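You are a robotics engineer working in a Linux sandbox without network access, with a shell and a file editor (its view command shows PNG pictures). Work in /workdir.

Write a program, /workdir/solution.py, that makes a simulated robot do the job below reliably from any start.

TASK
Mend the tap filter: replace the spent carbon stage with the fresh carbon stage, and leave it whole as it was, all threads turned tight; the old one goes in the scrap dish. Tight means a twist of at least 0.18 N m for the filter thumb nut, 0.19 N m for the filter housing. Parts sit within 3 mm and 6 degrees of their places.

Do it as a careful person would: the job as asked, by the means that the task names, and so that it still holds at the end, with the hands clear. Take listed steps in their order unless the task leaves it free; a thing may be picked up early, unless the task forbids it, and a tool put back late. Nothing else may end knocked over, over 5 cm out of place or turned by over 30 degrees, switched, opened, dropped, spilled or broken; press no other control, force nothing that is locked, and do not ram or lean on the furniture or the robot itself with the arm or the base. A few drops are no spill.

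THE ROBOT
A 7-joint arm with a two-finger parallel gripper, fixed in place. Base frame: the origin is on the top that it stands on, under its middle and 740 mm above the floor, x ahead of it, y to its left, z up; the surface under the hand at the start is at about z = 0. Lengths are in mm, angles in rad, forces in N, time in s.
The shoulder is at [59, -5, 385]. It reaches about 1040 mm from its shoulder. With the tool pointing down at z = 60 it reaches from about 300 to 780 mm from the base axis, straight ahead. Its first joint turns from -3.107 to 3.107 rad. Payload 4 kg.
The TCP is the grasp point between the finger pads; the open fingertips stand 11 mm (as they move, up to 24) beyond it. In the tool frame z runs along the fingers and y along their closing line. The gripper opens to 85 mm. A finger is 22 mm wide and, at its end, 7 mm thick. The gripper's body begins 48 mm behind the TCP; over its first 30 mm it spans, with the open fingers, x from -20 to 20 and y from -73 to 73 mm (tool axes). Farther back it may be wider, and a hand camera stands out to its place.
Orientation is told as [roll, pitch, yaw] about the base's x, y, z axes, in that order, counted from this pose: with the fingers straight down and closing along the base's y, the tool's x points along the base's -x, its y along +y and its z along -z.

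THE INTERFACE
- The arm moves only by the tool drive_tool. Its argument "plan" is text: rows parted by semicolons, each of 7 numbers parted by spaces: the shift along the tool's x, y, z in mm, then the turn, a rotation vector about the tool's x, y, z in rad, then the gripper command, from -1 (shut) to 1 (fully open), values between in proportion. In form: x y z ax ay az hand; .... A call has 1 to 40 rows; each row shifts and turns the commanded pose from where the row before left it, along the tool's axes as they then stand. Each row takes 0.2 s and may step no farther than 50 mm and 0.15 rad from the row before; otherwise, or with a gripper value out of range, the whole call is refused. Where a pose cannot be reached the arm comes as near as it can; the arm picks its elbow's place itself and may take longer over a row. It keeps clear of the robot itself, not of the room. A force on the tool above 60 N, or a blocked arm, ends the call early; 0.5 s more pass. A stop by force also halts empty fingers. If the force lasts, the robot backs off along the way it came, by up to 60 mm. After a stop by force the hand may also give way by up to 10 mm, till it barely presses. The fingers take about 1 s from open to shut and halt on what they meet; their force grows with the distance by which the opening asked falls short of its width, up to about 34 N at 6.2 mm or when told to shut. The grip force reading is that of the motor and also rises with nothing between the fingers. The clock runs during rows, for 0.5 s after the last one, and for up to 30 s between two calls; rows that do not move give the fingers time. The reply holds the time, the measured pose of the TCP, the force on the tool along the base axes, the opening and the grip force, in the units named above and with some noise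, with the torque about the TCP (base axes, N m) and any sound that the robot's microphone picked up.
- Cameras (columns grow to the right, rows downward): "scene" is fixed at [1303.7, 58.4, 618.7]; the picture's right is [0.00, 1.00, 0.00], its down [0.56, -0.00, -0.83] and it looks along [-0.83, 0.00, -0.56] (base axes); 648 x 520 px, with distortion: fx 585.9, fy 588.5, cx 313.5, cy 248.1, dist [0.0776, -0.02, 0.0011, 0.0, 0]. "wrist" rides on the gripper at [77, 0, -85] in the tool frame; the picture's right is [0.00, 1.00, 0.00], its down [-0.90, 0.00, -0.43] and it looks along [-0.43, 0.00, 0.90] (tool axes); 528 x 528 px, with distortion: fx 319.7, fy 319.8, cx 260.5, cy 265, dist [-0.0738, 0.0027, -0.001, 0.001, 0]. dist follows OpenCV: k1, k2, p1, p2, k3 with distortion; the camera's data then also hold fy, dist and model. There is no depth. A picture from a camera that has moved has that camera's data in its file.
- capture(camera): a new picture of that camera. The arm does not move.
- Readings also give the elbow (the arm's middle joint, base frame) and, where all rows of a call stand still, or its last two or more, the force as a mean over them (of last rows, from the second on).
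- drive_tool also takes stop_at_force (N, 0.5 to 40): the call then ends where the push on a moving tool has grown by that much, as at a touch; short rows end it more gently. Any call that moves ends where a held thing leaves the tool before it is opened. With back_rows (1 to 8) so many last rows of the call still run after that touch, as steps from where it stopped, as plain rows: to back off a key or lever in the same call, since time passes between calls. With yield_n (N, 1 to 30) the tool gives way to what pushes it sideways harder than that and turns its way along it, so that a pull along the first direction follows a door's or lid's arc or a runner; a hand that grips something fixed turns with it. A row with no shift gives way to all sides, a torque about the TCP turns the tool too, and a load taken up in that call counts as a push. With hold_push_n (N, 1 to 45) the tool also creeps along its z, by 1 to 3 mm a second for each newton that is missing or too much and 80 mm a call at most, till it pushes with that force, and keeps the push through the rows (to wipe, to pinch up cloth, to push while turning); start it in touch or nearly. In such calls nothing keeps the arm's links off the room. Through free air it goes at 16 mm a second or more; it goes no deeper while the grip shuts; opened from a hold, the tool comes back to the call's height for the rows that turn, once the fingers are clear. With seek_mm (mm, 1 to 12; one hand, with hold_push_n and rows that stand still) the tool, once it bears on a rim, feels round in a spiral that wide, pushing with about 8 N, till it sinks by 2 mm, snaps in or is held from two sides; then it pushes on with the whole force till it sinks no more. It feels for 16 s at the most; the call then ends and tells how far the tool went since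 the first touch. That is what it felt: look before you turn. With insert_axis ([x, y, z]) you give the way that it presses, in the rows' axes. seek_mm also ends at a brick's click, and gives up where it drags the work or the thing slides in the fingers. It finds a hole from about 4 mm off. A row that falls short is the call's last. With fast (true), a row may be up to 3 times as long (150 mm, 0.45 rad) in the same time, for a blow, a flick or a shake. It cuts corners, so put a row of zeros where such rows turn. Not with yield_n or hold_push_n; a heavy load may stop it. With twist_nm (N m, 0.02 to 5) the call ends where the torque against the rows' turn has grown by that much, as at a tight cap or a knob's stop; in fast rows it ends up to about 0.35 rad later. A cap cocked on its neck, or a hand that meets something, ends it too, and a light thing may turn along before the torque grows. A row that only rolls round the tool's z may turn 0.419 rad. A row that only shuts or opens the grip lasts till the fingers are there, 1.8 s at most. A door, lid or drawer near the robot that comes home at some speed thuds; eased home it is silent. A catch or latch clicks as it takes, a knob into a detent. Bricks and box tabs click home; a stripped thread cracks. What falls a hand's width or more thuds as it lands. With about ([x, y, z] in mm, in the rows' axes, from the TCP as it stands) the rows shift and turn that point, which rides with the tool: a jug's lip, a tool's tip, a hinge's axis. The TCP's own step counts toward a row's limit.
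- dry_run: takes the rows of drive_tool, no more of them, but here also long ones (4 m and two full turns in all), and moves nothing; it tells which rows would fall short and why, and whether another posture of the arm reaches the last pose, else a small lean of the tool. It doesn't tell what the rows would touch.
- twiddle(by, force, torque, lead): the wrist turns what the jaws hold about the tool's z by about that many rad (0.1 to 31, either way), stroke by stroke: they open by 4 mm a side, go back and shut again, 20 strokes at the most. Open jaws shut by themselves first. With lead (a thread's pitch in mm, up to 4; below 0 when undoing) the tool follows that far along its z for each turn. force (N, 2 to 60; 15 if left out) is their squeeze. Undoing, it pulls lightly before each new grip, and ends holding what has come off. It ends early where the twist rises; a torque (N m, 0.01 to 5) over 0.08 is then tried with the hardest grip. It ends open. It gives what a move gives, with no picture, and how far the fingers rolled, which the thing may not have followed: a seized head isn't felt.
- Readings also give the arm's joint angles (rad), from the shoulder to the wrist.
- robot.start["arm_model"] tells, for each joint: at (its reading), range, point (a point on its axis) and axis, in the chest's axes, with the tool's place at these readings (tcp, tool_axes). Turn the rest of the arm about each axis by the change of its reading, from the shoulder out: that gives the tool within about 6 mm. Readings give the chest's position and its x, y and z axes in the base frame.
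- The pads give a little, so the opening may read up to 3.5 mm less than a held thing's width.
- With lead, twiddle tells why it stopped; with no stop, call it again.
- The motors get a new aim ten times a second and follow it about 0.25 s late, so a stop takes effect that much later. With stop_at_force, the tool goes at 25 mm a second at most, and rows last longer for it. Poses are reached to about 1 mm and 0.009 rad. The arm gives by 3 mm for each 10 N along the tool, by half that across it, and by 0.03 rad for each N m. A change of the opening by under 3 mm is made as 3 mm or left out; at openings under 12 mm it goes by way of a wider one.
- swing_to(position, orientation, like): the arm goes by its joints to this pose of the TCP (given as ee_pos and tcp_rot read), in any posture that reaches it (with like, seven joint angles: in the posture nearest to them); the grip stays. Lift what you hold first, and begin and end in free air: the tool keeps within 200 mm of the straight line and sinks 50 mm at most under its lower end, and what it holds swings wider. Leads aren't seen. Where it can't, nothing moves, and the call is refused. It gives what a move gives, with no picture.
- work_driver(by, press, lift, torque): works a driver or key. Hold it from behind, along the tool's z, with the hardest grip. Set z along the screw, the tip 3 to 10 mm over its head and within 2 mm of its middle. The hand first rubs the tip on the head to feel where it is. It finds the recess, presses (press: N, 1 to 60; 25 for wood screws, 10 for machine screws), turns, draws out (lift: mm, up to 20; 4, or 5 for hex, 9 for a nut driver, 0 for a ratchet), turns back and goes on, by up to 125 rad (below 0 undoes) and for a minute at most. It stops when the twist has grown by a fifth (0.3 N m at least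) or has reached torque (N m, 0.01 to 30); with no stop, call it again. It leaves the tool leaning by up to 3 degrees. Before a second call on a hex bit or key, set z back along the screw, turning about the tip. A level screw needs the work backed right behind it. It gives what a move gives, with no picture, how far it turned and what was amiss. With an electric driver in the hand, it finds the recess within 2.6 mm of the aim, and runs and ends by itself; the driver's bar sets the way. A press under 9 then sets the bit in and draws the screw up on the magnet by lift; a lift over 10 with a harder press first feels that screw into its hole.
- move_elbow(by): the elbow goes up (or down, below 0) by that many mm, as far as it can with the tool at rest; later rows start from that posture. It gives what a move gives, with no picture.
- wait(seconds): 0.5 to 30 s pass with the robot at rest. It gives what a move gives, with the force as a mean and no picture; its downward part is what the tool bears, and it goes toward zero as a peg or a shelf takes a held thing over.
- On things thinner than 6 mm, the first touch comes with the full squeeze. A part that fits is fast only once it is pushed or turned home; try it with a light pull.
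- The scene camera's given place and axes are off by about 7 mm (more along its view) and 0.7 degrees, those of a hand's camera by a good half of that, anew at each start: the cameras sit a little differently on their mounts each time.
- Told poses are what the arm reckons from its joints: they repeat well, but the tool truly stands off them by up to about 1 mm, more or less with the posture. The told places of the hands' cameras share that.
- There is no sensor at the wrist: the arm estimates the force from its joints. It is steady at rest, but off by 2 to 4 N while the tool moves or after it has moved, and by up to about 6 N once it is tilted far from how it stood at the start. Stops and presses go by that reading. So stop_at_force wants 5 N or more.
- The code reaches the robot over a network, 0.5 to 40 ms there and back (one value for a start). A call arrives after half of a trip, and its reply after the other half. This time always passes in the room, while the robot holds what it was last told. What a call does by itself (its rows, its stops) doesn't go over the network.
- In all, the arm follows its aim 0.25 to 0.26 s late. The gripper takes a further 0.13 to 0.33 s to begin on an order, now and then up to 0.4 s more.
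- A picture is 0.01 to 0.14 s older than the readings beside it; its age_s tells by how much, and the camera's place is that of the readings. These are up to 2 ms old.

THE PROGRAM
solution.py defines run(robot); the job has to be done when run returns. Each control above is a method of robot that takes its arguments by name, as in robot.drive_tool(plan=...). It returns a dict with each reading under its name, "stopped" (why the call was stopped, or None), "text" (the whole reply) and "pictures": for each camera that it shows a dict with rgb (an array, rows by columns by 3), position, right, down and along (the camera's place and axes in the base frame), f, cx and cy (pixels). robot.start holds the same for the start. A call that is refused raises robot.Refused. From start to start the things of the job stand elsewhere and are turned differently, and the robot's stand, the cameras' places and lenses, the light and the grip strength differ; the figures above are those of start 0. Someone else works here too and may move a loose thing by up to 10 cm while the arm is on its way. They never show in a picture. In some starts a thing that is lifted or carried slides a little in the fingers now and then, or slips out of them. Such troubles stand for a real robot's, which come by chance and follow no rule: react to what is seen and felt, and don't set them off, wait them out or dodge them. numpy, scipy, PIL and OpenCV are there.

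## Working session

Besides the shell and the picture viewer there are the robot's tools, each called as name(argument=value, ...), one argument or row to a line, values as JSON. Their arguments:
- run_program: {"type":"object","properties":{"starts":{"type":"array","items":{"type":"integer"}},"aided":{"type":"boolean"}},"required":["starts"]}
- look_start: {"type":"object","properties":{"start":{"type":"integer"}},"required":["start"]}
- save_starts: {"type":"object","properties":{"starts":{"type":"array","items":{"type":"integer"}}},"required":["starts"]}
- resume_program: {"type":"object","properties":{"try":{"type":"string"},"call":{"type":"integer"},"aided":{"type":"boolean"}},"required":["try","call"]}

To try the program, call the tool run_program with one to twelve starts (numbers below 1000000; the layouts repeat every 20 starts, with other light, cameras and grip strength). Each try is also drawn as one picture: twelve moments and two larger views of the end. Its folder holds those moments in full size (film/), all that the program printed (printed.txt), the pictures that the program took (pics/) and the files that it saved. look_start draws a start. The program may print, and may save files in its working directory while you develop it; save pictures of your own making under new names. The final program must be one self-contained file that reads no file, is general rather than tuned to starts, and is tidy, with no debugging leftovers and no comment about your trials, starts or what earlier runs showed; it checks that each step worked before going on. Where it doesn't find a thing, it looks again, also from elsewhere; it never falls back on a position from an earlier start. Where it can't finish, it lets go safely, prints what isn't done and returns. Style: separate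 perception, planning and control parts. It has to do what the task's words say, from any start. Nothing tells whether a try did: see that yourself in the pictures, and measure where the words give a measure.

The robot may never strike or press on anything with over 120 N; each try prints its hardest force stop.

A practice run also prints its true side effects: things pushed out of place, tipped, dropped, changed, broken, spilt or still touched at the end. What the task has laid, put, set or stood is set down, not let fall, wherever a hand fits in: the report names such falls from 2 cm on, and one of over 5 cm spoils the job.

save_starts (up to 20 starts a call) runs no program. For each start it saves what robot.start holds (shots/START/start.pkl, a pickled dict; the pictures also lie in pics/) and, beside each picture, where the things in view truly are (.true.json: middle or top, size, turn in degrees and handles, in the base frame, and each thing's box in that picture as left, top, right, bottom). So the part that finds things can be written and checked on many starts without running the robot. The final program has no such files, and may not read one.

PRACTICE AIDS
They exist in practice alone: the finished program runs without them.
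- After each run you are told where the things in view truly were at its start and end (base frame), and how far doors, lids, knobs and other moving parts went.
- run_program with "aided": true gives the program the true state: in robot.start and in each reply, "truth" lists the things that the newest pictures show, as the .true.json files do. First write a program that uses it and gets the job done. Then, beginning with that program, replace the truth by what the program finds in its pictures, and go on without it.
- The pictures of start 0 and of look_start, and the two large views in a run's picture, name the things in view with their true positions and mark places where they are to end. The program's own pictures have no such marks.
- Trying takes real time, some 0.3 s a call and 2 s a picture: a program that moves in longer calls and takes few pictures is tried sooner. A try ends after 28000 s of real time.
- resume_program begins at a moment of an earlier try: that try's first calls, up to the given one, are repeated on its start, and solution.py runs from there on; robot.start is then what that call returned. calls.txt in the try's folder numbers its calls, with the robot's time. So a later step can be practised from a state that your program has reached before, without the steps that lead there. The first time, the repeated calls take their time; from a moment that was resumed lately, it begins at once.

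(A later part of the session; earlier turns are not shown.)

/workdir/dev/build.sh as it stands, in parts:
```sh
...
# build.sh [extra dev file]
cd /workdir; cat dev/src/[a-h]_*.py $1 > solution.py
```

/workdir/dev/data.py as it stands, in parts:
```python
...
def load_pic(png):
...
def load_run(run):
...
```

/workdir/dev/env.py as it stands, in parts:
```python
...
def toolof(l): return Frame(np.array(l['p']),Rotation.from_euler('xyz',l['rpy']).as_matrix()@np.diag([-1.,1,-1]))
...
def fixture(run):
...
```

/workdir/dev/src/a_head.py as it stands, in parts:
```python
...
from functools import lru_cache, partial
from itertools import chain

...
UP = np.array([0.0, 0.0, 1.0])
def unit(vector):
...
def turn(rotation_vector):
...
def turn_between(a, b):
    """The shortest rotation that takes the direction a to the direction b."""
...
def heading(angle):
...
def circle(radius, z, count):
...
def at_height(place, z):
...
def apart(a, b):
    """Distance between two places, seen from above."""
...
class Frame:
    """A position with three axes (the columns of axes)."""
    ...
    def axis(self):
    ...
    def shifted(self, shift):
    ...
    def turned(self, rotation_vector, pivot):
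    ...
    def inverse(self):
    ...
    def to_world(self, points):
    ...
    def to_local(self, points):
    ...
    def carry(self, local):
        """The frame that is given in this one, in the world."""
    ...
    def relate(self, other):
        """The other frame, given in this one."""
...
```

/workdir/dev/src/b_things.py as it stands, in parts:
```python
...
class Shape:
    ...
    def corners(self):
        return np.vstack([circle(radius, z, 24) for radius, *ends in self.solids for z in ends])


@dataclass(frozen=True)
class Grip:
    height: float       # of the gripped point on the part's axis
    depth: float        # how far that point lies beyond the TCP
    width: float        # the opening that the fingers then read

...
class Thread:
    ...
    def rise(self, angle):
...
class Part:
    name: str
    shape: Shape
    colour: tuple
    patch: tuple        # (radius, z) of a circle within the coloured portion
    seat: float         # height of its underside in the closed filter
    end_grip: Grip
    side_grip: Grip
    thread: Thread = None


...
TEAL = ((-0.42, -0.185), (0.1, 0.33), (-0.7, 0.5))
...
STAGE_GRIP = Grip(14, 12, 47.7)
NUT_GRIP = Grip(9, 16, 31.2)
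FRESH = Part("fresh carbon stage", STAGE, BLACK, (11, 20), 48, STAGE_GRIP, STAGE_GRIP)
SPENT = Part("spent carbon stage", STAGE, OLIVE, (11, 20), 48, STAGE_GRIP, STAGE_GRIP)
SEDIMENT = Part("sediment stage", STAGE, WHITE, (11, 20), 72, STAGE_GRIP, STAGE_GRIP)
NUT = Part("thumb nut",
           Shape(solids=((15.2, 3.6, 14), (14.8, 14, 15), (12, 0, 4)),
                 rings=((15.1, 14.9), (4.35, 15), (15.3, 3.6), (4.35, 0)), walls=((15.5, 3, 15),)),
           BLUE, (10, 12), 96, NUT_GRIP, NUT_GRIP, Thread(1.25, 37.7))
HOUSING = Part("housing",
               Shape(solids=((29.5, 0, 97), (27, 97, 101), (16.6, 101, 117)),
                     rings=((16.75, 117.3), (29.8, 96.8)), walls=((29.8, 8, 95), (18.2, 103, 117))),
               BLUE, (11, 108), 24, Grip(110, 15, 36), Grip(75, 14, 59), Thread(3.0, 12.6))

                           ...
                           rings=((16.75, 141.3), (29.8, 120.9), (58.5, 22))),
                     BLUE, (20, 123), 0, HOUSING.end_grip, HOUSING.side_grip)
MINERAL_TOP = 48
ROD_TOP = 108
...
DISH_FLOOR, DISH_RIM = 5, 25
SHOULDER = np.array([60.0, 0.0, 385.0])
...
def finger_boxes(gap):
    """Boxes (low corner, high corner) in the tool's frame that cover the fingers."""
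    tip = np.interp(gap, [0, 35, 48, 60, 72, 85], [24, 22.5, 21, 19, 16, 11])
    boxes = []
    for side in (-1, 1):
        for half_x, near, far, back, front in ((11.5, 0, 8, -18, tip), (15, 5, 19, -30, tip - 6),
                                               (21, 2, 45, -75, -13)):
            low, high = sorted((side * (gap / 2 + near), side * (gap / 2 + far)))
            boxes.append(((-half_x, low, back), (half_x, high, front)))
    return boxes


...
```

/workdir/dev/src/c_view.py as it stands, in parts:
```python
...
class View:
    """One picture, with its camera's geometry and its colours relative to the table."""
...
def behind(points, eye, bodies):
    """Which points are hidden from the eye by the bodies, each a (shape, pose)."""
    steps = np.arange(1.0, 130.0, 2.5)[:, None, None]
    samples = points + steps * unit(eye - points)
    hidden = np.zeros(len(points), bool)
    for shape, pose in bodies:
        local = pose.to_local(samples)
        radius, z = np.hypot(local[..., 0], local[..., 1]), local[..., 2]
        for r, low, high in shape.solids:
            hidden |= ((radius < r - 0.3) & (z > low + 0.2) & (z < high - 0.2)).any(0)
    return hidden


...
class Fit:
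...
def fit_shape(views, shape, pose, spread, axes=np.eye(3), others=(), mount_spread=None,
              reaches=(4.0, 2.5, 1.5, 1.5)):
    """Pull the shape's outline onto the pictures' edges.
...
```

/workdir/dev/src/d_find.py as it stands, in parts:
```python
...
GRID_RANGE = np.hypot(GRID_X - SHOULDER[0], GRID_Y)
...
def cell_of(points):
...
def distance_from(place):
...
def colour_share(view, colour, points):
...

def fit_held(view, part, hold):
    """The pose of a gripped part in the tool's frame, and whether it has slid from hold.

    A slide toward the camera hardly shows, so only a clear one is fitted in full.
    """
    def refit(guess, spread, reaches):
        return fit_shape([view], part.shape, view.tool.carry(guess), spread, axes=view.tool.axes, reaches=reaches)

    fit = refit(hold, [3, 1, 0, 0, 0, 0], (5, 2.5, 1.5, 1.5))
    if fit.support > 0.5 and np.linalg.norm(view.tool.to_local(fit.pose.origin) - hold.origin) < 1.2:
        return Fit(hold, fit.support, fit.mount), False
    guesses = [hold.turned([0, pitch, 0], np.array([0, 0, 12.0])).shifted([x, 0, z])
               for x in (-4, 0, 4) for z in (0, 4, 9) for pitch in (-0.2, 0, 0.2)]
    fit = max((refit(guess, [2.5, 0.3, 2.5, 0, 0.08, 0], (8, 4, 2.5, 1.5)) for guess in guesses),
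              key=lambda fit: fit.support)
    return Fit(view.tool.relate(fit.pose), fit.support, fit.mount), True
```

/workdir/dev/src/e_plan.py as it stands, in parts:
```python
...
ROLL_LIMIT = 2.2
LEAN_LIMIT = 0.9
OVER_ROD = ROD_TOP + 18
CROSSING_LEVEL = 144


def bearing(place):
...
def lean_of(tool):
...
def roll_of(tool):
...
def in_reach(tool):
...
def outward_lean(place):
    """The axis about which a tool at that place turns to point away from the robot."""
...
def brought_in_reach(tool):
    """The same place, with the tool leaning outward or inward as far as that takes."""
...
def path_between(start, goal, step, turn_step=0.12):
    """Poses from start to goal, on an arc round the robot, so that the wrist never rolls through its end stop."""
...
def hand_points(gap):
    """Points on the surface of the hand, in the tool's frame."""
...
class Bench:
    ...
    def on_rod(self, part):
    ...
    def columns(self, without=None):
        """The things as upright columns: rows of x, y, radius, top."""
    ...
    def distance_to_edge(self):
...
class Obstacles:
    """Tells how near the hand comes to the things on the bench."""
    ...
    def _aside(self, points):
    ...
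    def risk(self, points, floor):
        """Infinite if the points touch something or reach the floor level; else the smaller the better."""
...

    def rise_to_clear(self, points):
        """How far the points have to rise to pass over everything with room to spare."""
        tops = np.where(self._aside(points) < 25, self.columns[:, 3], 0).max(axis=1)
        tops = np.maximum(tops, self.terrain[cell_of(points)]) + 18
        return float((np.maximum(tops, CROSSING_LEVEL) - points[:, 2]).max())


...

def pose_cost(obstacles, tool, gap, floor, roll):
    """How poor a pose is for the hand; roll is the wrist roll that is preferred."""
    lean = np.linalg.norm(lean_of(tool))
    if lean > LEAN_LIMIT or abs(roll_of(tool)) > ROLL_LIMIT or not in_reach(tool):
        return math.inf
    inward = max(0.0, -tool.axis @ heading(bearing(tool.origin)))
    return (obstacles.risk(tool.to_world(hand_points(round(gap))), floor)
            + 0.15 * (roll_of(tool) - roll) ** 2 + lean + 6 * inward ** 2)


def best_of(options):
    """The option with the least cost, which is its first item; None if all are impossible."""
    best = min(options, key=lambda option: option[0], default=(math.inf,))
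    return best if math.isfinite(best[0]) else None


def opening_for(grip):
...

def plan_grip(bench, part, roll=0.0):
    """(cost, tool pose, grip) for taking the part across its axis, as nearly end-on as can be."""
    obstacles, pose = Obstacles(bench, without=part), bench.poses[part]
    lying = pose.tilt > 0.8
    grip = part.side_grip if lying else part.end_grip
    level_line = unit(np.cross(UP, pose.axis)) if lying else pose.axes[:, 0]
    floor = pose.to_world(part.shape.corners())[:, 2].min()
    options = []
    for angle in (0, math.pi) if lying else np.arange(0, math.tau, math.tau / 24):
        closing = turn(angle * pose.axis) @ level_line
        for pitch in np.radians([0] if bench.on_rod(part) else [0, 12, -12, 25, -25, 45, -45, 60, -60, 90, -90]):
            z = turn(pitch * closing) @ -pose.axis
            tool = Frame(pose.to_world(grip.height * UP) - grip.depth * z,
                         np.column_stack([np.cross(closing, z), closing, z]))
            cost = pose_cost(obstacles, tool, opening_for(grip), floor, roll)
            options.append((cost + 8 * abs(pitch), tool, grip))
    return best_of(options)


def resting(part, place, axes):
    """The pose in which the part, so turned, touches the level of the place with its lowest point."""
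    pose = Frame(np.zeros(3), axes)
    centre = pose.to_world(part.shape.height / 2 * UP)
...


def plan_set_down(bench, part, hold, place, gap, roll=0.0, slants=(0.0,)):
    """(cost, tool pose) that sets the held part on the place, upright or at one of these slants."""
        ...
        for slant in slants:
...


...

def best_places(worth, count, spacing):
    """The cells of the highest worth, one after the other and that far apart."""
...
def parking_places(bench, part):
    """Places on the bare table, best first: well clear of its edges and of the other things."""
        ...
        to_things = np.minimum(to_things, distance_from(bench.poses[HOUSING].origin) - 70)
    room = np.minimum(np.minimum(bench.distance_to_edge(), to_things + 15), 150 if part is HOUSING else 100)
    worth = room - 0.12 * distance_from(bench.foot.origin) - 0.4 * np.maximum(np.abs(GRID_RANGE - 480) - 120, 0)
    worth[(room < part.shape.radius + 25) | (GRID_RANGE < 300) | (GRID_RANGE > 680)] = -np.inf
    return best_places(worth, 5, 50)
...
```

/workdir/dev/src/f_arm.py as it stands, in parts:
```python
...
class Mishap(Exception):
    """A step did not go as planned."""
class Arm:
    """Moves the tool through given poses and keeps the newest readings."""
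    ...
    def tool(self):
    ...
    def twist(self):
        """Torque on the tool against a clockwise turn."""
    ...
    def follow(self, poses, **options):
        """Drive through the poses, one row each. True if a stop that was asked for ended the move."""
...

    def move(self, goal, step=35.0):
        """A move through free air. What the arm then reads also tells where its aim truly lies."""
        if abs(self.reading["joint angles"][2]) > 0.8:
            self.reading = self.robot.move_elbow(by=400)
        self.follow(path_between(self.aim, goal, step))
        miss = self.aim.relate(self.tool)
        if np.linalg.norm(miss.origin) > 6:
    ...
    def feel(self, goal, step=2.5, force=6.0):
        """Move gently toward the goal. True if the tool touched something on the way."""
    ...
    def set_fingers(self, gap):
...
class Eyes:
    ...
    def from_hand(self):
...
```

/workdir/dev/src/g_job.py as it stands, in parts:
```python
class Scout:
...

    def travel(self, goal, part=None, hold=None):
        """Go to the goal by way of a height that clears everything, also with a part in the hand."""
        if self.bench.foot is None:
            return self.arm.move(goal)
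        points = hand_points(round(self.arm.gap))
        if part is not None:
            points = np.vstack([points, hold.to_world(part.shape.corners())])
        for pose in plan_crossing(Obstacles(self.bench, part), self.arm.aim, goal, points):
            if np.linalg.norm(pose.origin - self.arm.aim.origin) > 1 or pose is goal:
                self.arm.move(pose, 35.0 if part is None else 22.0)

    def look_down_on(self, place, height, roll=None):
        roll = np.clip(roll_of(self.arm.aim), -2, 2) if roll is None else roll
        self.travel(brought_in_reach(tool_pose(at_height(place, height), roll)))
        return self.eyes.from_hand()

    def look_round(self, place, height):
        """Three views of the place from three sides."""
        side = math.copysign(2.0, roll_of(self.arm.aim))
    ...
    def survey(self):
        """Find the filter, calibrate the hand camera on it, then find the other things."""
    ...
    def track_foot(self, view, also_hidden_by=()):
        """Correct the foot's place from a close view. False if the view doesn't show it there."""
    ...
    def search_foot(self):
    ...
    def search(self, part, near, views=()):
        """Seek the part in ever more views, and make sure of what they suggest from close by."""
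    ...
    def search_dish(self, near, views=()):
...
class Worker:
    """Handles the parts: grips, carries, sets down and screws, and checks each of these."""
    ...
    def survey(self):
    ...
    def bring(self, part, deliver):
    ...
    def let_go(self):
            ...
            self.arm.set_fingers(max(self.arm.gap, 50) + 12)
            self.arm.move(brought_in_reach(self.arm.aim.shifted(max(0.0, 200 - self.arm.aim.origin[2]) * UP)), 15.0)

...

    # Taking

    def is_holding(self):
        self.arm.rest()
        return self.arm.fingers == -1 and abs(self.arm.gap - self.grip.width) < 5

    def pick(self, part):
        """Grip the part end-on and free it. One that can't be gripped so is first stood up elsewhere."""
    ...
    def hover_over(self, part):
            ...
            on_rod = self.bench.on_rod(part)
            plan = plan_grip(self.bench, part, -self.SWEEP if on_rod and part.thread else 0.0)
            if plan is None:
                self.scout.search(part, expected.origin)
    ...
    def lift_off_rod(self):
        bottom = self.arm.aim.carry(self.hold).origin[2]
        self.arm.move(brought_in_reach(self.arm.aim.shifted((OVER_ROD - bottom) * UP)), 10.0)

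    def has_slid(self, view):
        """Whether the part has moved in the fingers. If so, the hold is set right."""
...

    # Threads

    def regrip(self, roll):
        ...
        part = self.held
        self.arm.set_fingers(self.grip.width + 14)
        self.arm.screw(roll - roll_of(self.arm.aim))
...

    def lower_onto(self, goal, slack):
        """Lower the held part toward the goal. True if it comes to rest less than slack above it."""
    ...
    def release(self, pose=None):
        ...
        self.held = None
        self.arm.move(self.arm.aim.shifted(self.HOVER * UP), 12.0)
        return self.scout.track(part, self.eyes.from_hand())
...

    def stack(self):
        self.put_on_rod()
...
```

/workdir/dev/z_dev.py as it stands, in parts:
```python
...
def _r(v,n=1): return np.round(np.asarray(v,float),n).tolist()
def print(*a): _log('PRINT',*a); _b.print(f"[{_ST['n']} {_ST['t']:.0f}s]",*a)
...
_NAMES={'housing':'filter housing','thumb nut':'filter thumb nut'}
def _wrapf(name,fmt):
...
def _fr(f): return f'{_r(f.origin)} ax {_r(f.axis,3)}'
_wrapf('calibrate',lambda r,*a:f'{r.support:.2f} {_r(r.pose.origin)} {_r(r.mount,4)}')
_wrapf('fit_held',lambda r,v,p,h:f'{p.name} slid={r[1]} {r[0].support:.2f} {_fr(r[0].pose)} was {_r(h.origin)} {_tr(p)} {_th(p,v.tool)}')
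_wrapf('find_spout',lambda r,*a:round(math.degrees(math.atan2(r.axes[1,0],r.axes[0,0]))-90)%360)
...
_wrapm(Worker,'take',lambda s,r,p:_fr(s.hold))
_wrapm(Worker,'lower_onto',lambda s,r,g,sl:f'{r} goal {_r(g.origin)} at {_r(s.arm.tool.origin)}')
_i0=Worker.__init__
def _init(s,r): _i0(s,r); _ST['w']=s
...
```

View /tmp/a.png

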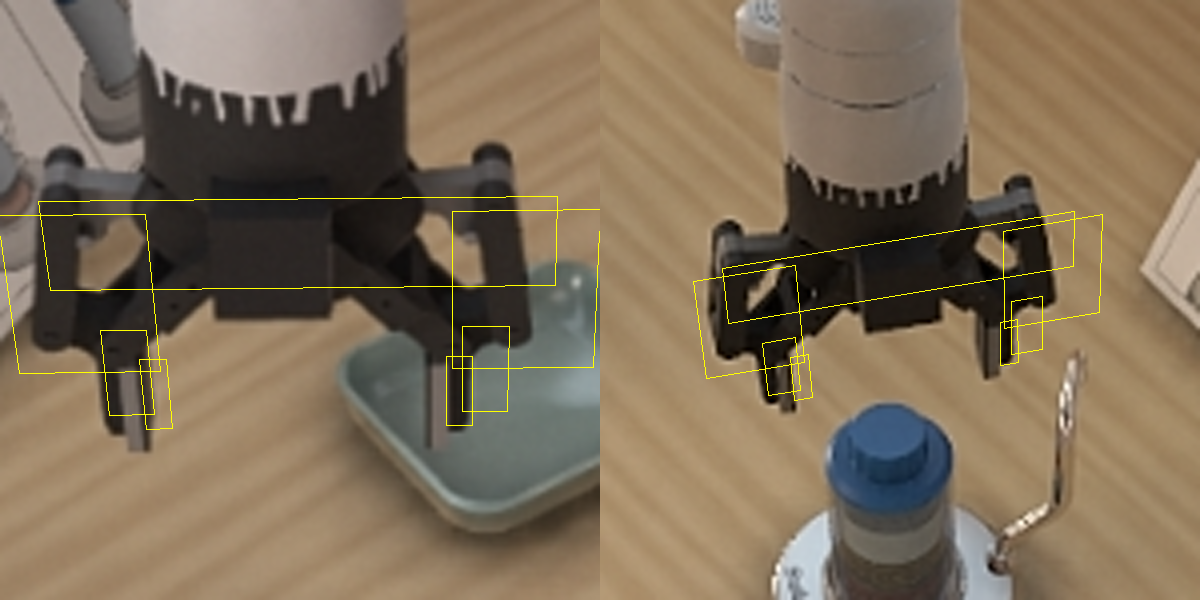

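```bash
cd /workdir && python3 - <<'E'
from dev.ed import *
cut('b_things.py','    boxes = []\n    for side in (-1, 1):','            low, high = sorted','''    heel = np.interp(gap, [0, 85], [48, 33])
    boxes = []
    for side in (-1, 1):
        for half_x, near, far, back, front in ((11.5, 0, 8, -18, tip), (15, 5, 16, -30, tip - 4),
                                               (21, 2, heel, -75, tip - 35)):
''')
cut('d_find.py','def fit_held(',None,'''def fit_held(view, part, hold):
    """The pose of a gripped part in the tool's frame; hold is where it sat before.

    A shift toward the camera hardly shows, so a plain downward slide is preferred to any other change.
    """
    def best(guesses, spread, axes, reaches):
        return max((fit_shape([view], part.shape, view.tool.carry(guess), spread, axes=axes, reaches=reaches)
                    for guess in guesses), key=lambda fit: fit.support)

    down = view.tool.axes.T @ -UP
    fit = best([hold.shifted(slide * down) for slide in (0, 4, 8, 12, 16)], [0, 0, 3, 0, 0, 0], np.eye(3),
               (5, 2.5, 1.5, 1.5))
    if fit.support < 0.7:
        guesses = [hold.turned([0, pitch, 0], np.array([0, 0, 12.0])).shifted([x, 0, z])
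                   for x in (-4, 0, 4) for z in (0, 5, 11) for pitch in (-0.2, 0, 0.2)]
        free = best(guesses, [2.5, 0.5, 2.5, 0, 0.08, 0], view.tool.axes, (8, 4, 2.5, 1.5))
        fit = free if free.support > fit.support + 0.1 else fit
    return Fit(view.tool.relate(fit.pose), fit.support, fit.mount)


''')
E
cat > dev/t24.py <<'E'
from dev.env import *
import re,sys
P={p.name:p for p in (HOUSING,NUT,FRESH,SPENT,SEDIMENT)}
rows=[]
for run in sys.argv[1:]:
    L=load_run(run); m=np.array(json.load(open(run+'/mount.json'))); fix=fixture(run); pic=None; take=None
    for line in open(run+'/log.txt'):
        w=line.split()
        if len(w)>3 and w[2]=='PIC': pic=int(w[3])
        g=re.search(r'fit_held (.*?) slid.*was (\[.*?\]).*tilt (\d+).*TH (\[.*?\])',line)
        if g:
            l=L[pic]; t=toolof(l)
            if t.axis[2]>-0.99: continue
            v=View(load_pic(l['png']),t.carry(fix),m,t,l['gap']); part=P[g[1]]
            hold=Frame(np.array(json.loads(g[2])),t.axes.T); th=np.array(json.loads(g[4]))
            f=fit_held(v,part,hold); rows.append((run[5:],w[0],part.name,f.support,f.pose.origin-hold.origin,f.pose.origin-th,t.carry(f.pose).tilt))
for name in P:
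    R=[r for r in rows if r[2]==name]; e=np.array([r[5] for r in R]); s=np.array([r[3] for r in R])
    print(name,len(R),'err mean',e.mean(0),'sd',e.std(0),'support',np.percentile(s,[0,10,50]))
    for r in R:
        if np.abs(r[5]).max()>2 or r[3]<0.6 or r[6]>0.01: print('    ',r[0],r[1],round(r[3],2),'moved',r[4],'err',r[5],round(r[6],2))
E
time python3 -m dev.t24 runs/017_* runs/022_*
```

```text
housing 41 err mean [0.21 0.01 0.28] sd [0.7  0.35 0.95] support [0.65 0.73 0.82]
     017_start1 103 0.87 moved [2.38 0.28 8.67] err [2.18 0.08 0.27] 0.02
     022_start15 93 0.73 moved [0.01 0.01 5.35] err [ 0.31 -0.19  5.55] 0.0
     022_start8 151 0.84 moved [ 0.95 -0.47 12.67] err [1.45 0.03 0.27] 0.01
thumb nut 30 err mean [-0.35  0.02 -0.3 ] sd [0.75 0.32 0.74] support [0.67 0.72 0.77]
     017_start1 253 0.73 moved [ 0.1   0.01 -4.15] err [ 0.6  -0.09 -0.15] 0.04
     017_start1 413 0.74 moved [ 0.03  0.06 -1.  ] err [-0.17 -0.04 -1.3 ] 0.02
     017_start3 296 0.79 moved [ 0.97 -0.02 -2.02] err [ 0.67 -0.02 -1.42] 0.02
     017_start3 426 0.8 moved [-0.15  0.01 -0.86] err [-0.85  0.01  0.04] 0.04
     017_start4 262 0.78 moved [-2.1  -0.04  1.49] err [-2.3  -0.44  1.79] 0.11
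     017_start5 271 0.75 moved [-0.45  0.06 -6.37] err [ 0.15 -0.24  0.13] 0.04
     022_start12 264 0.74 moved [ 0.68 -0.05 -0.55] err [ 0.58  0.25 -1.75] 0.01
     022_start12 408 0.79 moved [-0.77 -0.01 -0.08] err [-0.47  0.49 -0.58] 0.06
     022_start14 251 0.79 moved [-0.37  0.16 -1.35] err [-0.67 -0.14 -0.25] 0.03
     022_start14 381 0.77 moved [-0.18 -0.07 -0.91] err [-0.88  0.33 -0.51] 0.04
     022_start15 247 0.82 moved [-1.33 -0.11 -0.39] err [-1.83 -0.01  1.51] 0.1
     022_start17 254 0.82 moved [-0.25  0.03 -0.82] err [-1.35  0.33 -0.72] 0.05
     022_start17 384 0.79 moved [-0.82 -0.07 -0.46] err [-1.42 -0.37  0.14] 0.08
     022_start18 244 0.77 moved [-1.18  0.1  -8.39] err [-1.48  0.1   0.51] 0.05
     022_start18 418 0.77 moved [-0.79 -0.02 -0.14] err [-0.09 -0.42 -0.14] 0.06
     022_start19 257 0.77 moved [ 0.11 -0.04 -2.13] err [ 0.31 -0.04 -0.23] 0.02
     022_start6 382 0.76 moved [-0.87 -0.04 -0.16] err [-0.57  0.06  0.24] 0.05
     022_start7 272 0.81 moved [-1.06 -0.11 -0.91] err [-0.66 -0.61  0.09] 0.07
     022_start7 416 0.84 moved [-0.16  0.1  -0.86] err [-0.16  0.6  -0.56] 0.03
     022_start8 356 0.78 moved [ 0.19 -0.07 -2.51] err [-1.01 -0.37  0.09] 0.02
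fresh carbon stage 15 err mean [-0.12 -0.16 -0.38] sd [0.49 0.54 0.4 ] support [0.72 0.76 0.88]
     017_start1 331 0.75 moved [-0.11 -0.64 13.43] err [ 0.79 -0.64 -0.27] 0.02
     022_start12 342 0.96 moved [ 0.36 -0.07 -1.04] err [-0.04 -1.17 -0.74] 0.01
     022_start18 322 0.96 moved [ 0.19  0.12 -0.76] err [-0.81  0.32 -0.26] 0.01
spent carbon stage 12 err mean [-0.08 -0.11 -0.67] sd [0.97 0.69 0.29] support [0.66 0.67 0.76]
     017_start1 305 0.69 moved [ 0.38 -0.48 -1.06] err [ 0.98  1.52 -0.76] 0.02
     022_start12 316 0.68 moved [-1.66 -0.03 -0.76] err [ 2.14  0.27 -0.76] 0.05
     022_start14 303 0.66 moved [ 0.69 -0.36 -1.47] err [ 0.79  0.54 -0.97] 0.07
     022_start15 299 0.67 moved [-0.16  0.4  -0.52] err [-1.16 -0.3   0.08] 0.08
     022_start19 309 0.87 moved [-1.48  0.13 -0.74] err [-0.28 -0.17 -0.84] 0.01
     022_start5 302 0.77 moved [-2.33  0.4  -0.62] err [-1.53 -0.4  -0.82] 0.11
     022_start8 408 0.85 moved [-0.11 -0.56 -0.27] err [-1.01  0.04 -0.47] 0.07
sediment stage 29 err mean [ 0.09 -0.04 -0.69] sd [0.48 0.44 0.68] support [0.7  0.72 0.79]
     017_start5 300 0.78 moved [ 0.56 -0.02 -1.19] err [ 0.26  0.08 -1.19] 0.01
     022_start15 273 0.88 moved [ 0.42  0.09 -1.18] err [ 0.12 -0.31 -1.18] 0.01
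     022_start17 358 0.92 moved [ 0.63  0.01 -1.41] err [-0.57  0.91 -1.41] 0.02
     022_start5 354 0.87 moved [ 0.85 -0.09 -1.5 ] err [ 0.95 -0.79 -1.4 ] 0.01
     022_start6 356 0.79 moved [ 0.9  -0.04 -1.56] err [-0.2   0.16 -1.76] 0.01
     022_start7 390 0.85 moved [ 0.64  0.1  -1.36] err [ 0.24  0.9  -1.66] 0.01
     022_start8 382 0.79 moved [ 0.52 -0.01 -1.18] err [ 0.72 -0.11 -1.48] 0.02
real	1m0.914s
user	1m0.764s
sys	0m0.194s
```

```bash
cd /workdir && python3 - <<'E'
from dev.ed import *
cut('d_find.py','def fit_held(',None,'''def fit_held(view, part, hold):
    """The pose of a gripped part in the tool's frame; hold is where it sat before.

    A shift toward the camera hardly shows, so the simplest change that fits is preferred:
    none, a downward slide, or a slide with a twist.
    """
    def best(guesses, spread, axes, reaches):
        return max((fit_shape([view], part.shape, view.tool.carry(guess), spread, axes=axes, reaches=reaches)
                    for guess in guesses), key=lambda fit: fit.support)

    down = view.tool.axes.T @ -UP
    kept = best([hold], [0.4, 0.4, 0.4, 0, 0, 0], np.eye(3), (2.5, 1.5, 1.5))
    slid = best([hold.shifted(slide * down) for slide in (-4, 0, 4, 8, 12, 16)], [0.4, 0.4, 3, 0, 0, 0], np.eye(3),
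                (5, 2.5, 1.5, 1.5))
    fit = slid if slid.support > kept.support + 0.07 else kept
    if fit.support < 0.55:
        guesses = [hold.turned([0, pitch, 0], np.array([0, 0, 12.0])).shifted([x, 0, z])
                   for x in (-4, 0, 4) for z in (0, 5, 11) for pitch in (-0.2, 0, 0.2)]
        twisted = best(guesses, [2.5, 0.5, 2.5, 0, 0.08, 0], view.tool.axes, (8, 4, 2.5, 1.5))
        fit = twisted if twisted.support > fit.support + 0.1 else fit
    return Fit(view.tool.relate(fit.pose), fit.support, fit.mount)


''')
E
time python3 -m dev.t24 runs/017_* runs/022_*
```

```text
housing 41 err mean [ 0.15 -0.01  0.12] sd [0.48 0.35 0.42] support [0.65 0.77 0.83]
thumb nut 30 err mean [ 0.18  0.01 -0.6 ] sd [0.71 0.35 0.91] support [0.59 0.66 0.7 ]
     022_start18 244 0.77 moved [-1.18  0.1  -8.39] err [-1.48  0.1   0.51] 0.05
     022_start18 418 0.59 moved [ 0.19  0.06 -0.96] err [ 0.89 -0.34 -0.96] 0.0
fresh carbon stage 15 err mean [ 0.16 -0.14 -0.7 ] sd [0.46 0.55 0.3 ] support [0.73 0.78 0.92]
spent carbon stage 12 err mean [ 0.01 -0.03 -0.77] sd [0.81 0.64 0.41] support [0.61 0.65 0.83]
     022_start15 299 0.67 moved [-0.16  0.4  -0.52] err [-1.16 -0.3   0.08] 0.08
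     022_start5 302 0.77 moved [-2.33  0.4  -0.62] err [-1.53 -0.4  -0.82] 0.11
sediment stage 29 err mean [ 0.43 -0.04 -1.05] sd [0.45 0.43 0.42] support [0.75 0.76 0.85]
real	0m34.019s
user	0m33.283s
sys	0m0.259s
```

```bash
cd /workdir && cat >> dev/t24.py <<'E'
print('unchanged hold vs refit, where nothing slid')
for name in P:
    R=[r for r in rows if r[2]==name and np.linalg.norm(r[5]-r[4])<3]; a=np.array([r[5]-r[4] for r in R]); b=np.array([r[5] for r in R])
    print(name,len(R),a.mean(0),a.std(0),'|',b.mean(0),b.std(0))
E
python3 -m dev.t24 runs/017_* runs/022_* | tail -6
```

```text
unchanged hold vs refit, where nothing slid
housing 26 [-0.1   0.07  0.1 ] [0.57 0.34 0.64] | [0.08 0.   0.16] [0.55 0.37 0.37]
thumb nut 27 [-0.11  0.04  0.45] [0.46 0.32 0.85] | [ 0.14  0.03 -0.61] [0.58 0.37 0.93]
fresh carbon stage 14 [-0.23 -0.13 -0.06] [0.46 0.52 0.5 ] | [ 0.1  -0.1  -0.72] [0.42 0.55 0.3 ]
spent carbon stage 11 [ 0.26 -0.1   0.06] [0.93 0.9  0.3 ] | [-0.15 -0.06 -0.78] [0.63 0.67 0.43]
sediment stage 29 [-0.12 -0.04 -0.17] [0.52 0.43 0.52] | [ 0.43 -0.04 -1.05] [0.45 0.43 0.42]
```

```bash
cd /workdir && python3 - <<'E'
from dev.ed import *
sub('d_find.py','''    fit = slid if slid.support > kept.support + 0.07 else kept
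''','''    fit = slid if slid.support > kept.support + 0.07 else Fit(view.tool.carry(hold), kept.support, kept.mount)
''')
# ---- things
sub('b_things.py','''        return np.vstack([circle(radius, z, 24) for radius, *ends in self.solids for z in ends])
''','''        return np.vstack([circle(radius, z, 24) for radius, *ends in self.solids for z in ends])

    def contains(self, points, margin):
        """Which of the points lie in the body, grown by the margin."""
        distance, z = np.hypot(points[..., 0], points[..., 1]), points[..., 2]
        return np.any([(distance < radius + margin) & (z > low - margin) & (z < high + margin)
                       for radius, low, high in self.solids], axis=0)
''')
sub('b_things.py','''    end_grip: Grip
    side_grip: Grip
''','''    end_grip: Grip
    side_grips: tuple   # for when it lies, the handiest first
''')
p='dev/src/b_things.py'; s=open(p).read()
s=s.replace('STAGE_GRIP, STAGE_GRIP)','STAGE_GRIP, (STAGE_GRIP,))').replace('NUT_GRIP, NUT_GRIP,','NUT_GRIP, (NUT_GRIP,),')
s=s.replace('''BLUE, (11, 108), 24, Grip(110, 15, 36), Grip(75, 14, 59), Thread(3.0, 12.6))''','''BLUE, (11, 108), 24, Grip(110, 15, 36), tuple(Grip(height, 12, 59) for height in (72, 86, 55, 35, 18)),
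               Thread(3.0, 12.6))''')
s=s.replace('HOUSING.end_grip, HOUSING.side_grip)','HOUSING.end_grip, ())')
open(p,'w').write(s)
cut('c_view.py','''    for shape, pose in bodies:
        local = pose''','    return hidden','''    for shape, pose in bodies:
        hidden |= shape.contains(pose.to_local(samples), -0.25).any(axis=0)
''')
# ---- planning
sub('e_plan.py','CROSSING_LEVEL = 144\n','CROSSING_LEVEL = 144    # the empty hand passes over even the tallest loose thing\nCARRYING_LEVEL = 42     # loads go low where they can\n')
cut('e_plan.py','    def rise_to_clear(','def pose_cost(','''    def rise_to_clear(self, points, level):
        """How far the points have to rise to be above the level and to pass over everything with room to spare."""
        tops = np.where(self._aside(points) < 22, self.columns[:, 3], 0).max(axis=1)
        tops = np.maximum(tops, self.terrain[cell_of(points)]) + 19
        return float((np.maximum(tops, level) - points[:, 2]).max())


def plan_crossing(obstacles, start, goal, points, loaded):
    """The way across from above the start to above the goal, for a hand and load that fill these points."""
    step, level = (15, CARRYING_LEVEL) if loaded else (30, CROSSING_LEVEL)
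    track = [start, *path_between(start, goal, step)]
    heights = np.array([tool.origin[2] for tool in track])
    rises = np.array([obstacles.rise_to_clear(tool.to_world(points), level) for tool in track])
    direct = [0, -1] if loaded else slice(None)
    rises[direct] = np.maximum(rises[direct], 0)
    along = step * np.arange(len(track))
    smoothed = np.max(heights + rises - 1.4 * np.abs(along[:, None] - along), axis=1)
    return [brought_in_reach(Frame(at_height(tool.origin, z), tool.axes)) for tool, z in zip(track, smoothed)]


''')
cut('e_plan.py','def pose_cost(','def best_of(','''def pose_cost(obstacles, tool, gap, floor, roll):
    """How poor a pose is for the hand; roll is the wrist roll that is preferred."""
    lean, outward = np.linalg.norm(lean_of(tool)), heading(bearing(tool.origin))
    if lean > LEAN_LIMIT or abs(roll_of(tool)) + abs(lean_of(tool) @ outward) > ROLL_LIMIT or not in_reach(tool):
        return math.inf
    inward = max(0.0, -tool.axis @ outward)
    return (obstacles.risk(tool.to_world(hand_points(round(gap))), floor)
            + 0.15 * (roll_of(tool) - roll) ** 2 + lean + 6 * inward ** 2)


''')
cut('e_plan.py','def plan_grip(','def resting(','''def plan_grip(bench, part, roll):
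    """(cost, tool pose, grip) for taking the part across its axis, as nearly end-on as can be."""
    obstacles, pose = Obstacles(bench, without=part), bench.poses[part]
    if pose.tilt > 0.8:
        grips, line = part.side_grips, unit(np.cross(UP, pose.axis))
        angles = [side + aslant for side in (0, math.pi) for aslant in (0, -0.25, 0.25, -0.5, 0.5)]
    else:
        grips, line, angles = [part.end_grip], pose.axes[:, 0], np.arange(0, math.tau, math.tau / 24)
    pitches = [0] if bench.on_rod(part) else [0, *np.outer((12, 25, 45, 60, 90, 115), (1, -1)).flat]
    floor = pose.to_world(part.shape.corners())[:, 2].min()
    options = []
    for (rank, grip), angle, pitch in product(enumerate(grips), angles, np.radians(pitches)):
        closing = turn(angle * pose.axis) @ line
        z = turn(pitch * closing) @ -pose.axis
        tool = Frame(pose.to_world(grip.height * UP) - grip.depth * z,
                     np.column_stack([np.cross(closing, z), closing, z]))
        hand = pose.relate(tool).to_world(hand_points(round(opening_for(grip))))
        if not part.shape.contains(hand, 4).any():
            cost = pose_cost(obstacles, tool, opening_for(grip), floor, roll)
            options.append((cost + 8 * abs(pitch) + 3 * abs(closing[2]) + 0.5 * rank, tool, grip))
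    return best_of(options)


''')
cut('e_plan.py','def plan_set_down(','def best_places(','''def plan_set_down(bench, part, hold, place, gap, roll, slants=(0.0,)):
    """(cost, pose) in which the hand can set the held part on the place, upright or at one of these slants."""
    obstacles, options = Obstacles(bench, without=part), []
    easing = math.copysign(1.0, apart(place, SHOULDER) - 450) * outward_lean(place)
    for angle in np.arange(0, math.tau, math.tau / 24):
        upright = turn(angle * UP)
        lean = lean_of(Frame(np.zeros(3), upright @ hold.axes.T))
        for slant in slants:
            way = -unit(lean) if np.linalg.norm(lean) > 0.6 else easing
            pose = resting(part, place, turn(slant * way) @ upright)
            options.append((pose_cost(obstacles, pose.carry(hold.inverse()), gap, place[2], roll) + 6 * slant, pose))
    return best_of(options)


def plan_lay_down(bench, part, hold, place, gap):
    """(cost, pose) in which the hand can lay the held part with its top toward the robot, handy for standing it up."""
    obstacles, options = Obstacles(bench, without=part), []
    for aside, spin in product(np.arange(-1.2, 1.21, 0.3), np.arange(0, math.tau, math.tau / 72)):
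        axis = -heading(bearing(place) + aside)
        pose = resting(part, place, turn(spin * axis) @ turn_between(UP, axis))
        tool = pose.carry(hold.inverse())
        if abs(tool.axes[2, 1]) < 0.05:
            options.append((pose_cost(obstacles, tool, gap, place[2], 0.0) + abs(aside), pose))
    return best_of(options)


def plan_into_dish(bench, part, hold, gap, roll):
    """(cost, pose) in which the hand can set the held part on the dish's floor, near its middle."""
    places = [bench.dish.to_world([x, y, DISH_FLOOR]) for x in (0, -14, 14) for y in (0, -8, 8)]
    plans = [plan_set_down(bench, part, hold, place, gap, roll, (0, 0.1, 0.2, 0.3, 0.45)) for place in places]
    return best_of((cost + 0.05 * apart(pose.origin, bench.dish.origin), pose) for cost, pose in filter(None, plans))


def ways_to_put_aside(bench, part, hold, gap, roll):
    """Poses for the held part on the bare table, the best first: upright if the grip allows, else lying."""
    places = list(parking_places(bench, part))
    slants = (0.0,) if part is HOUSING else (0.0, 0.2, 0.45, 0.7)
    plans = chain((plan_set_down(bench, part, hold, place, gap, roll, slants) for place in places),
                  (plan_lay_down(bench, part, hold, place, gap) for place in places if hold.axis[2] > -0.9))
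    return (pose for _, pose in filter(None, plans))


def settled(part, pose):
    """The pose that a part takes when it is let go in this one: from a slant it tips back upright."""
    if pose.tilt > 0.8:
        return pose
    middle = pose.to_world(part.shape.height / 2 * UP)
    return Frame.along(at_height(middle, pose.to_world(part.shape.corners())[:, 2].min()))


''')
cut('e_plan.py','    room = np.minimum(np.minimum(bench.distance_to_edge()','    worth[(room <','''    to_edge = bench.distance_to_edge()
    room = np.minimum(np.minimum(to_edge, to_things + 15), 115 if part is HOUSING else 100)
    worth = (room + 0.15 * np.minimum(to_edge, 250) - 0.12 * distance_from(bench.foot.origin)
             - 0.4 * np.maximum(np.abs(GRID_RANGE - 480) - 120, 0))
''')
sub('a_head.py','from itertools import chain','from itertools import chain, product')
# ---- control
sub('f_arm.py','''    def move(self, goal, step=35.0):
        """A move through free air. What the arm then reads also tells where its aim truly lies."""
        if abs(self.reading["joint angles"][2]) > 0.8:
            self.reading = self.robot.move_elbow(by=400)
        self.follow(path_between(self.aim, goal, step))
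''','''    def move(self, *way, step=35.0):
        """A move through free air. What the arm then reads also tells where its aim truly lies."""
        if abs(self.reading["joint angles"][2]) > 0.8:
            self.reading = self.robot.move_elbow(by=400)
        self.follow([pose for leg in zip([self.aim, *way], way) for pose in path_between(*leg, step)])
''')
# ---- job
cut('g_job.py','    def travel(','    def look_down_on(','''    def travel(self, goal, part=None, hold=None):
        """Go up, across and down to the goal, clear of everything, also with a part in the hand."""
        if self.bench.foot is None:
            return self.arm.move(goal)
        points, loaded = hand_points(round(self.arm.gap)), part is not None
        if loaded:
            points = np.vstack([points, hold.to_world(part.shape.corners())])
        top, *across = plan_crossing(Obstacles(self.bench, part), self.arm.aim, goal, points, loaded)
        step = 27.0 if loaded else 35.0
        if np.linalg.norm(top.origin - self.arm.aim.origin) > 2:
            self.arm.move(top, step=step)
        if np.linalg.norm(across[-1].origin - goal.origin) > 8:
            self.arm.move(*across, step=step)
            self.arm.move(goal, step=step)
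        else:
            self.arm.move(*across[:-1], goal, step=step)

''')
p='dev/src/g_job.py'; s=open(p).read()
for a,b in [('* UP)), 15.0)','* UP)), step=15)'),('* UP)), 10.0)','* UP)), step=10)'),('self.HOVER * UP), 12.0)','self.HOVER * UP), step=12)')]:
    assert s.count(a)==1,a; s=s.replace(a,b)
open(p,'w').write(s)
sub('g_job.py','''            plan = plan_grip(self.bench, part, -self.SWEEP if on_rod and part.thread else 0.0)
''','''            threaded = part.thread is not None and expected.tilt < 0.8
            plan = plan_grip(self.bench, part, threaded * (-self.SWEEP if on_rod else self.SWEEP))
''')
cut('g_job.py','    def has_slid(','    # Threads','''    def check_hold(self):
        """See whether the part has moved in the fingers, and set the hold right. Returns the view."""
        view = self.eyes.from_hand()
        fit = fit_held(view, self.held, self.hold)
        if fit.support > 0.4:
            self.hold = fit.pose
        return view

    def tool_for(self, pose):
        """The tool's pose that gives the held part this one."""
        return pose.carry(self.hold.inverse())

    def carry_over(self, pose, height):
        """Carry the part to that height over the pose and look at it. Returns the view."""
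        self.scout.travel(brought_in_reach(self.tool_for(pose.shifted(height * UP))), self.held, self.hold)
        return self.check_hold()

''')
cut('g_job.py','    def lower_onto(','    def stack(','''    def lower_onto(self, pose, slack):
        """Lower the held part toward the pose. True if it comes to rest less than slack above it."""
        goal = self.tool_for(pose)
        near = goal.shifted(12 * UP)
        touched = self.arm.aim.origin[2] > near.origin[2] and self.arm.feel(near, 4.0, 7.0)
        touched = touched or self.arm.feel(goal.shifted(-6 * UP), 2.0)
        if slack <= self.arm.tool.origin[2] - goal.origin[2] < 20:
            self.check_hold()
        above = self.arm.tool.carry(self.hold).origin[2] - pose.origin[2]
        return above < slack and (touched or above > -3)

    def release(self, pose):
        """Open, rise and see that the part rests where it was put."""
        part = self.held
        self.bench.poses[part] = settled(part, pose)
        self.arm.set_fingers(self.release_gap)
        self.held = None
        self.arm.move(self.arm.aim.shifted(self.HOVER * UP), step=12)
        return self.scout.track(part, self.eyes.from_hand())

    def put_aside(self):
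        """Set the held part down on the bare table."""
        part = self.held
        for pose in ways_to_put_aside(self.bench, part, self.hold, self.release_gap, roll_of(self.arm.aim)):
            self.carry_over(pose, CARRYING_LEVEL)
            self.arm.move(self.tool_for(pose.shifted(30 * UP)), step=12)
            if self.lower_onto(pose, 7):
                if not self.release(pose):
                    self.scout.search(part, pose.origin)
                return
            self.bench.blocked.append(pose.origin)
        raise Mishap("there is no free place to set it down")

    def put_in_dish(self):
        part = self.held
        for _ in range(3):
            dish = self.bench.dish
            plan = plan_into_dish(self.bench, part, self.hold, self.release_gap, roll_of(self.arm.aim))
            if plan is None:
                raise Mishap("the hand finds no way into the dish")
            _, pose = plan
            view = self.carry_over(pose, 95)
            if colour_share(view, TEAL, dish.to_world(circle(45, 15, 40))) > 0.6:
                self.arm.move(self.tool_for(pose.shifted(40 * UP)), step=15)
                if not self.lower_onto(pose, 8):
                    raise Mishap("it met something above the dish's floor")
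                if not self.release(pose):
                    raise Mishap("it is not seen in the dish")
                return
            self.put_aside()
            self.scout.search_dish(dish.origin)
            self.pick(part)
        raise Mishap("the dish keeps being moved")

    def hover_over_rod(self, rest):
        """Hold the part over the rod's tip and measure both. Returns the part's pose at the height of rest."""
        part, planned = self.held, self.bench.foot.origin
        roll = self.SWEEP if part.thread else roll_of(self.arm.aim)
        plan = plan_set_down(self.bench, part, self.hold, at_height(planned, rest), self.release_gap, roll)
        if plan is None:
            raise Mishap("the hand finds no way to the rod")
        _, pose = plan
        view = self.carry_over(pose, OVER_ROD - rest)
        if view.tool.carry(self.hold).tilt > 0.06:
            raise Mishap("it has twisted in the fingers")
        if not self.scout.track_foot(view, [(part.shape, view.tool.carry(self.hold))]):
            self.put_aside()
            self.scout.search_foot()
            raise Mishap("the filter has been moved")
        return pose.shifted(self.bench.foot.origin - planned)

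    def slide_down_rod(self, pose, slack):
        """Lower the part to the pose. Where it catches, the rod's chamfers are given time to guide it."""
        goal = self.tool_for(pose)
        self.arm.move(Frame(at_height(goal.origin, self.arm.aim.origin[2]), goal.axes))
        caught_at = math.inf
        while not self.lower_onto(pose, slack):
            reached = self.arm.tool.carry(self.hold).origin
            if not pose.origin[2] < reached[2] < caught_at - 0.4:
                return False
            caught_at = reached[2]
            pose = Frame(at_height(reached, pose.origin[2]), pose.axes)
        return True

    def put_on_rod(self, is_on=lambda: True):
        """Slide the held part down the rod, as far as it goes without turning."""
        part, thread = self.held, self.held.thread
        rest = part.seat + (thread.rise(thread.turn) if thread else 0)
        for offset in (np.zeros(3), np.zeros(3), *circle(1.3, 0, 5), *circle(2.5, 0, 7)):
            pose = self.hover_over_rod(rest).shifted(offset)
            if self.slide_down_rod(pose, 2.3 if part is NUT else 4) and is_on():
                return
            self.lift_off_rod()
        raise Mishap("it does not go onto the rod")

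''')
sub('g_job.py','''    # Taking

''','''    # Taking

    @property
    def release_gap(self):
        return self.grip.width + 13

''')
sub('g_job.py','self.arm.set_fingers(self.grip.width + 14)','self.arm.set_fingers(self.release_gap)')
sub('e_plan.py','OVER_ROD = ROD_TOP + 18','OVER_ROD = ROD_TOP + 20')
# dev hooks
p='dev/z_dev.py'; s=open(p).read()
s=s.replace("""f'{p.name} slid={r[1]} {r[0].support:.2f} {_fr(r[0].pose)} was""","""f'{p.name} slid={np.linalg.norm(r.pose.origin-h.origin)>0.01} {r.support:.2f} {_fr(r.pose)} was""")
s=s.replace("""goal {_r(g.origin)} at {_r(s.arm.tool.origin)}""","""goal {_r(g.origin)} at {_r(s.arm.tool.carry(s.hold).origin)}""")
s=s.replace("_i0=Worker.__init__","""_wrapf('plan_grip',lambda r,b,p,roll:r and f'{p.name} cost {r[0]:.1f} lean {_r(lean_of(r[1]),2)} roll {roll_of(r[1]):.1f} h {r[2].height}')
_i0=Worker.__init__""")
open(p,'w').write(s)
E
cat > dev/z_drop.py <<'E'


# ======== forced drops for practising the recovery (development only) ========
import random as _rnd
_RNG=_rnd.Random(); _DROP={'armed':False,'list':[]}
_mv=Arm.move
def _move(s,*way,step=35.0):
    w=_ST['w']
    if _DROP['armed'] and len(way)>3 and w.held is not None and w.held not in w.bench.poses and s.fingers==-1:
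        poses=[pose for leg in zip([s.aim,*way],way) for pose in path_between(*leg,step)]
        near=[i for i,p in enumerate(poses) if _DROP['lo']<apart(p.origin,w.bench.foot.origin)<_DROP['hi']]
        if near:
            k=max(_RNG.choice(near)-1,0); _DROP['armed']=False; rows=[]
            for i,pose in enumerate(poses[:min(k+4,40)]):
                st=s.aim.relate(pose); rows.append((*st.origin,*Rotation.from_matrix(st.axes).as_rotvec(),-1 if i<k else 2*(w.grip.width+6)/85-1)); s.aim=pose
            s.reading=s.robot.drive_tool(plan='; '.join(' '.join(f'{v:.4f}' for v in r) for r in rows)); s.aim=s.tool; s.fingers=rows[-1][-1]
            if s.fingers==-1: s.set_fingers(w.grip.width+6)
            s.robot.wait(seconds=3); s.robot.capture(camera='scene'); s.rest()
            t=_T[_NAMES.get(w.held.name,w.held.name)]
            print(f"DROP {w.held.name} at {apart(poses[min(k+1,len(poses)-1)].origin,w.bench.foot.origin):.0f} -> {apart(t['centre'],w.bench.foot.origin):.0f} z {t['centre'][2]:.0f} tilt {t['tilt']}")
            raise Mishap('dropped')
    return _mv(s,*way,step=step)
Arm.move=_move
def _arm_drop(lo=0,hi=100): _DROP.update(armed=True,lo=lo,hi=hi)
E
cat > dev/z_drop_h.py <<'E'
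def _run(robot):
    _RNG.seed(int(sum(robot.start['ee_pos'])*10))
    w=Worker(robot); w.ATTEMPTS=3; w.survey()
    try:
        for k in range(4):
            _arm_drop()
            if k==0: w.bring(HOUSING,w.put_aside)
            else: w.bring(HOUSING,lambda:(w.hover_over_rod(30) if _DROP['armed'] else None,w.put_aside()))
            print('parked')
    except Mishap as m: print('FAILED',m)
E
sed -i 's/^cd \/workdir; cat dev\/src\/\[a-h\]_\*.py \$1/cd \/workdir; cat dev\/src\/[a-h]_*.py "$@"/' dev/build.sh; cat dev/build.sh; dev/build.sh dev/z_dev.py dev/z_drop.py dev/z_drop_h.py && python3 -c "import solution" && awk 'length>120{print FILENAME": "FNR}' dev/src/*.py
```

```text
#!/bin/bash
# build.sh [extra dev file]
cd /workdir; cat dev/src/[a-h]_*.py "$@" > solution.py
```

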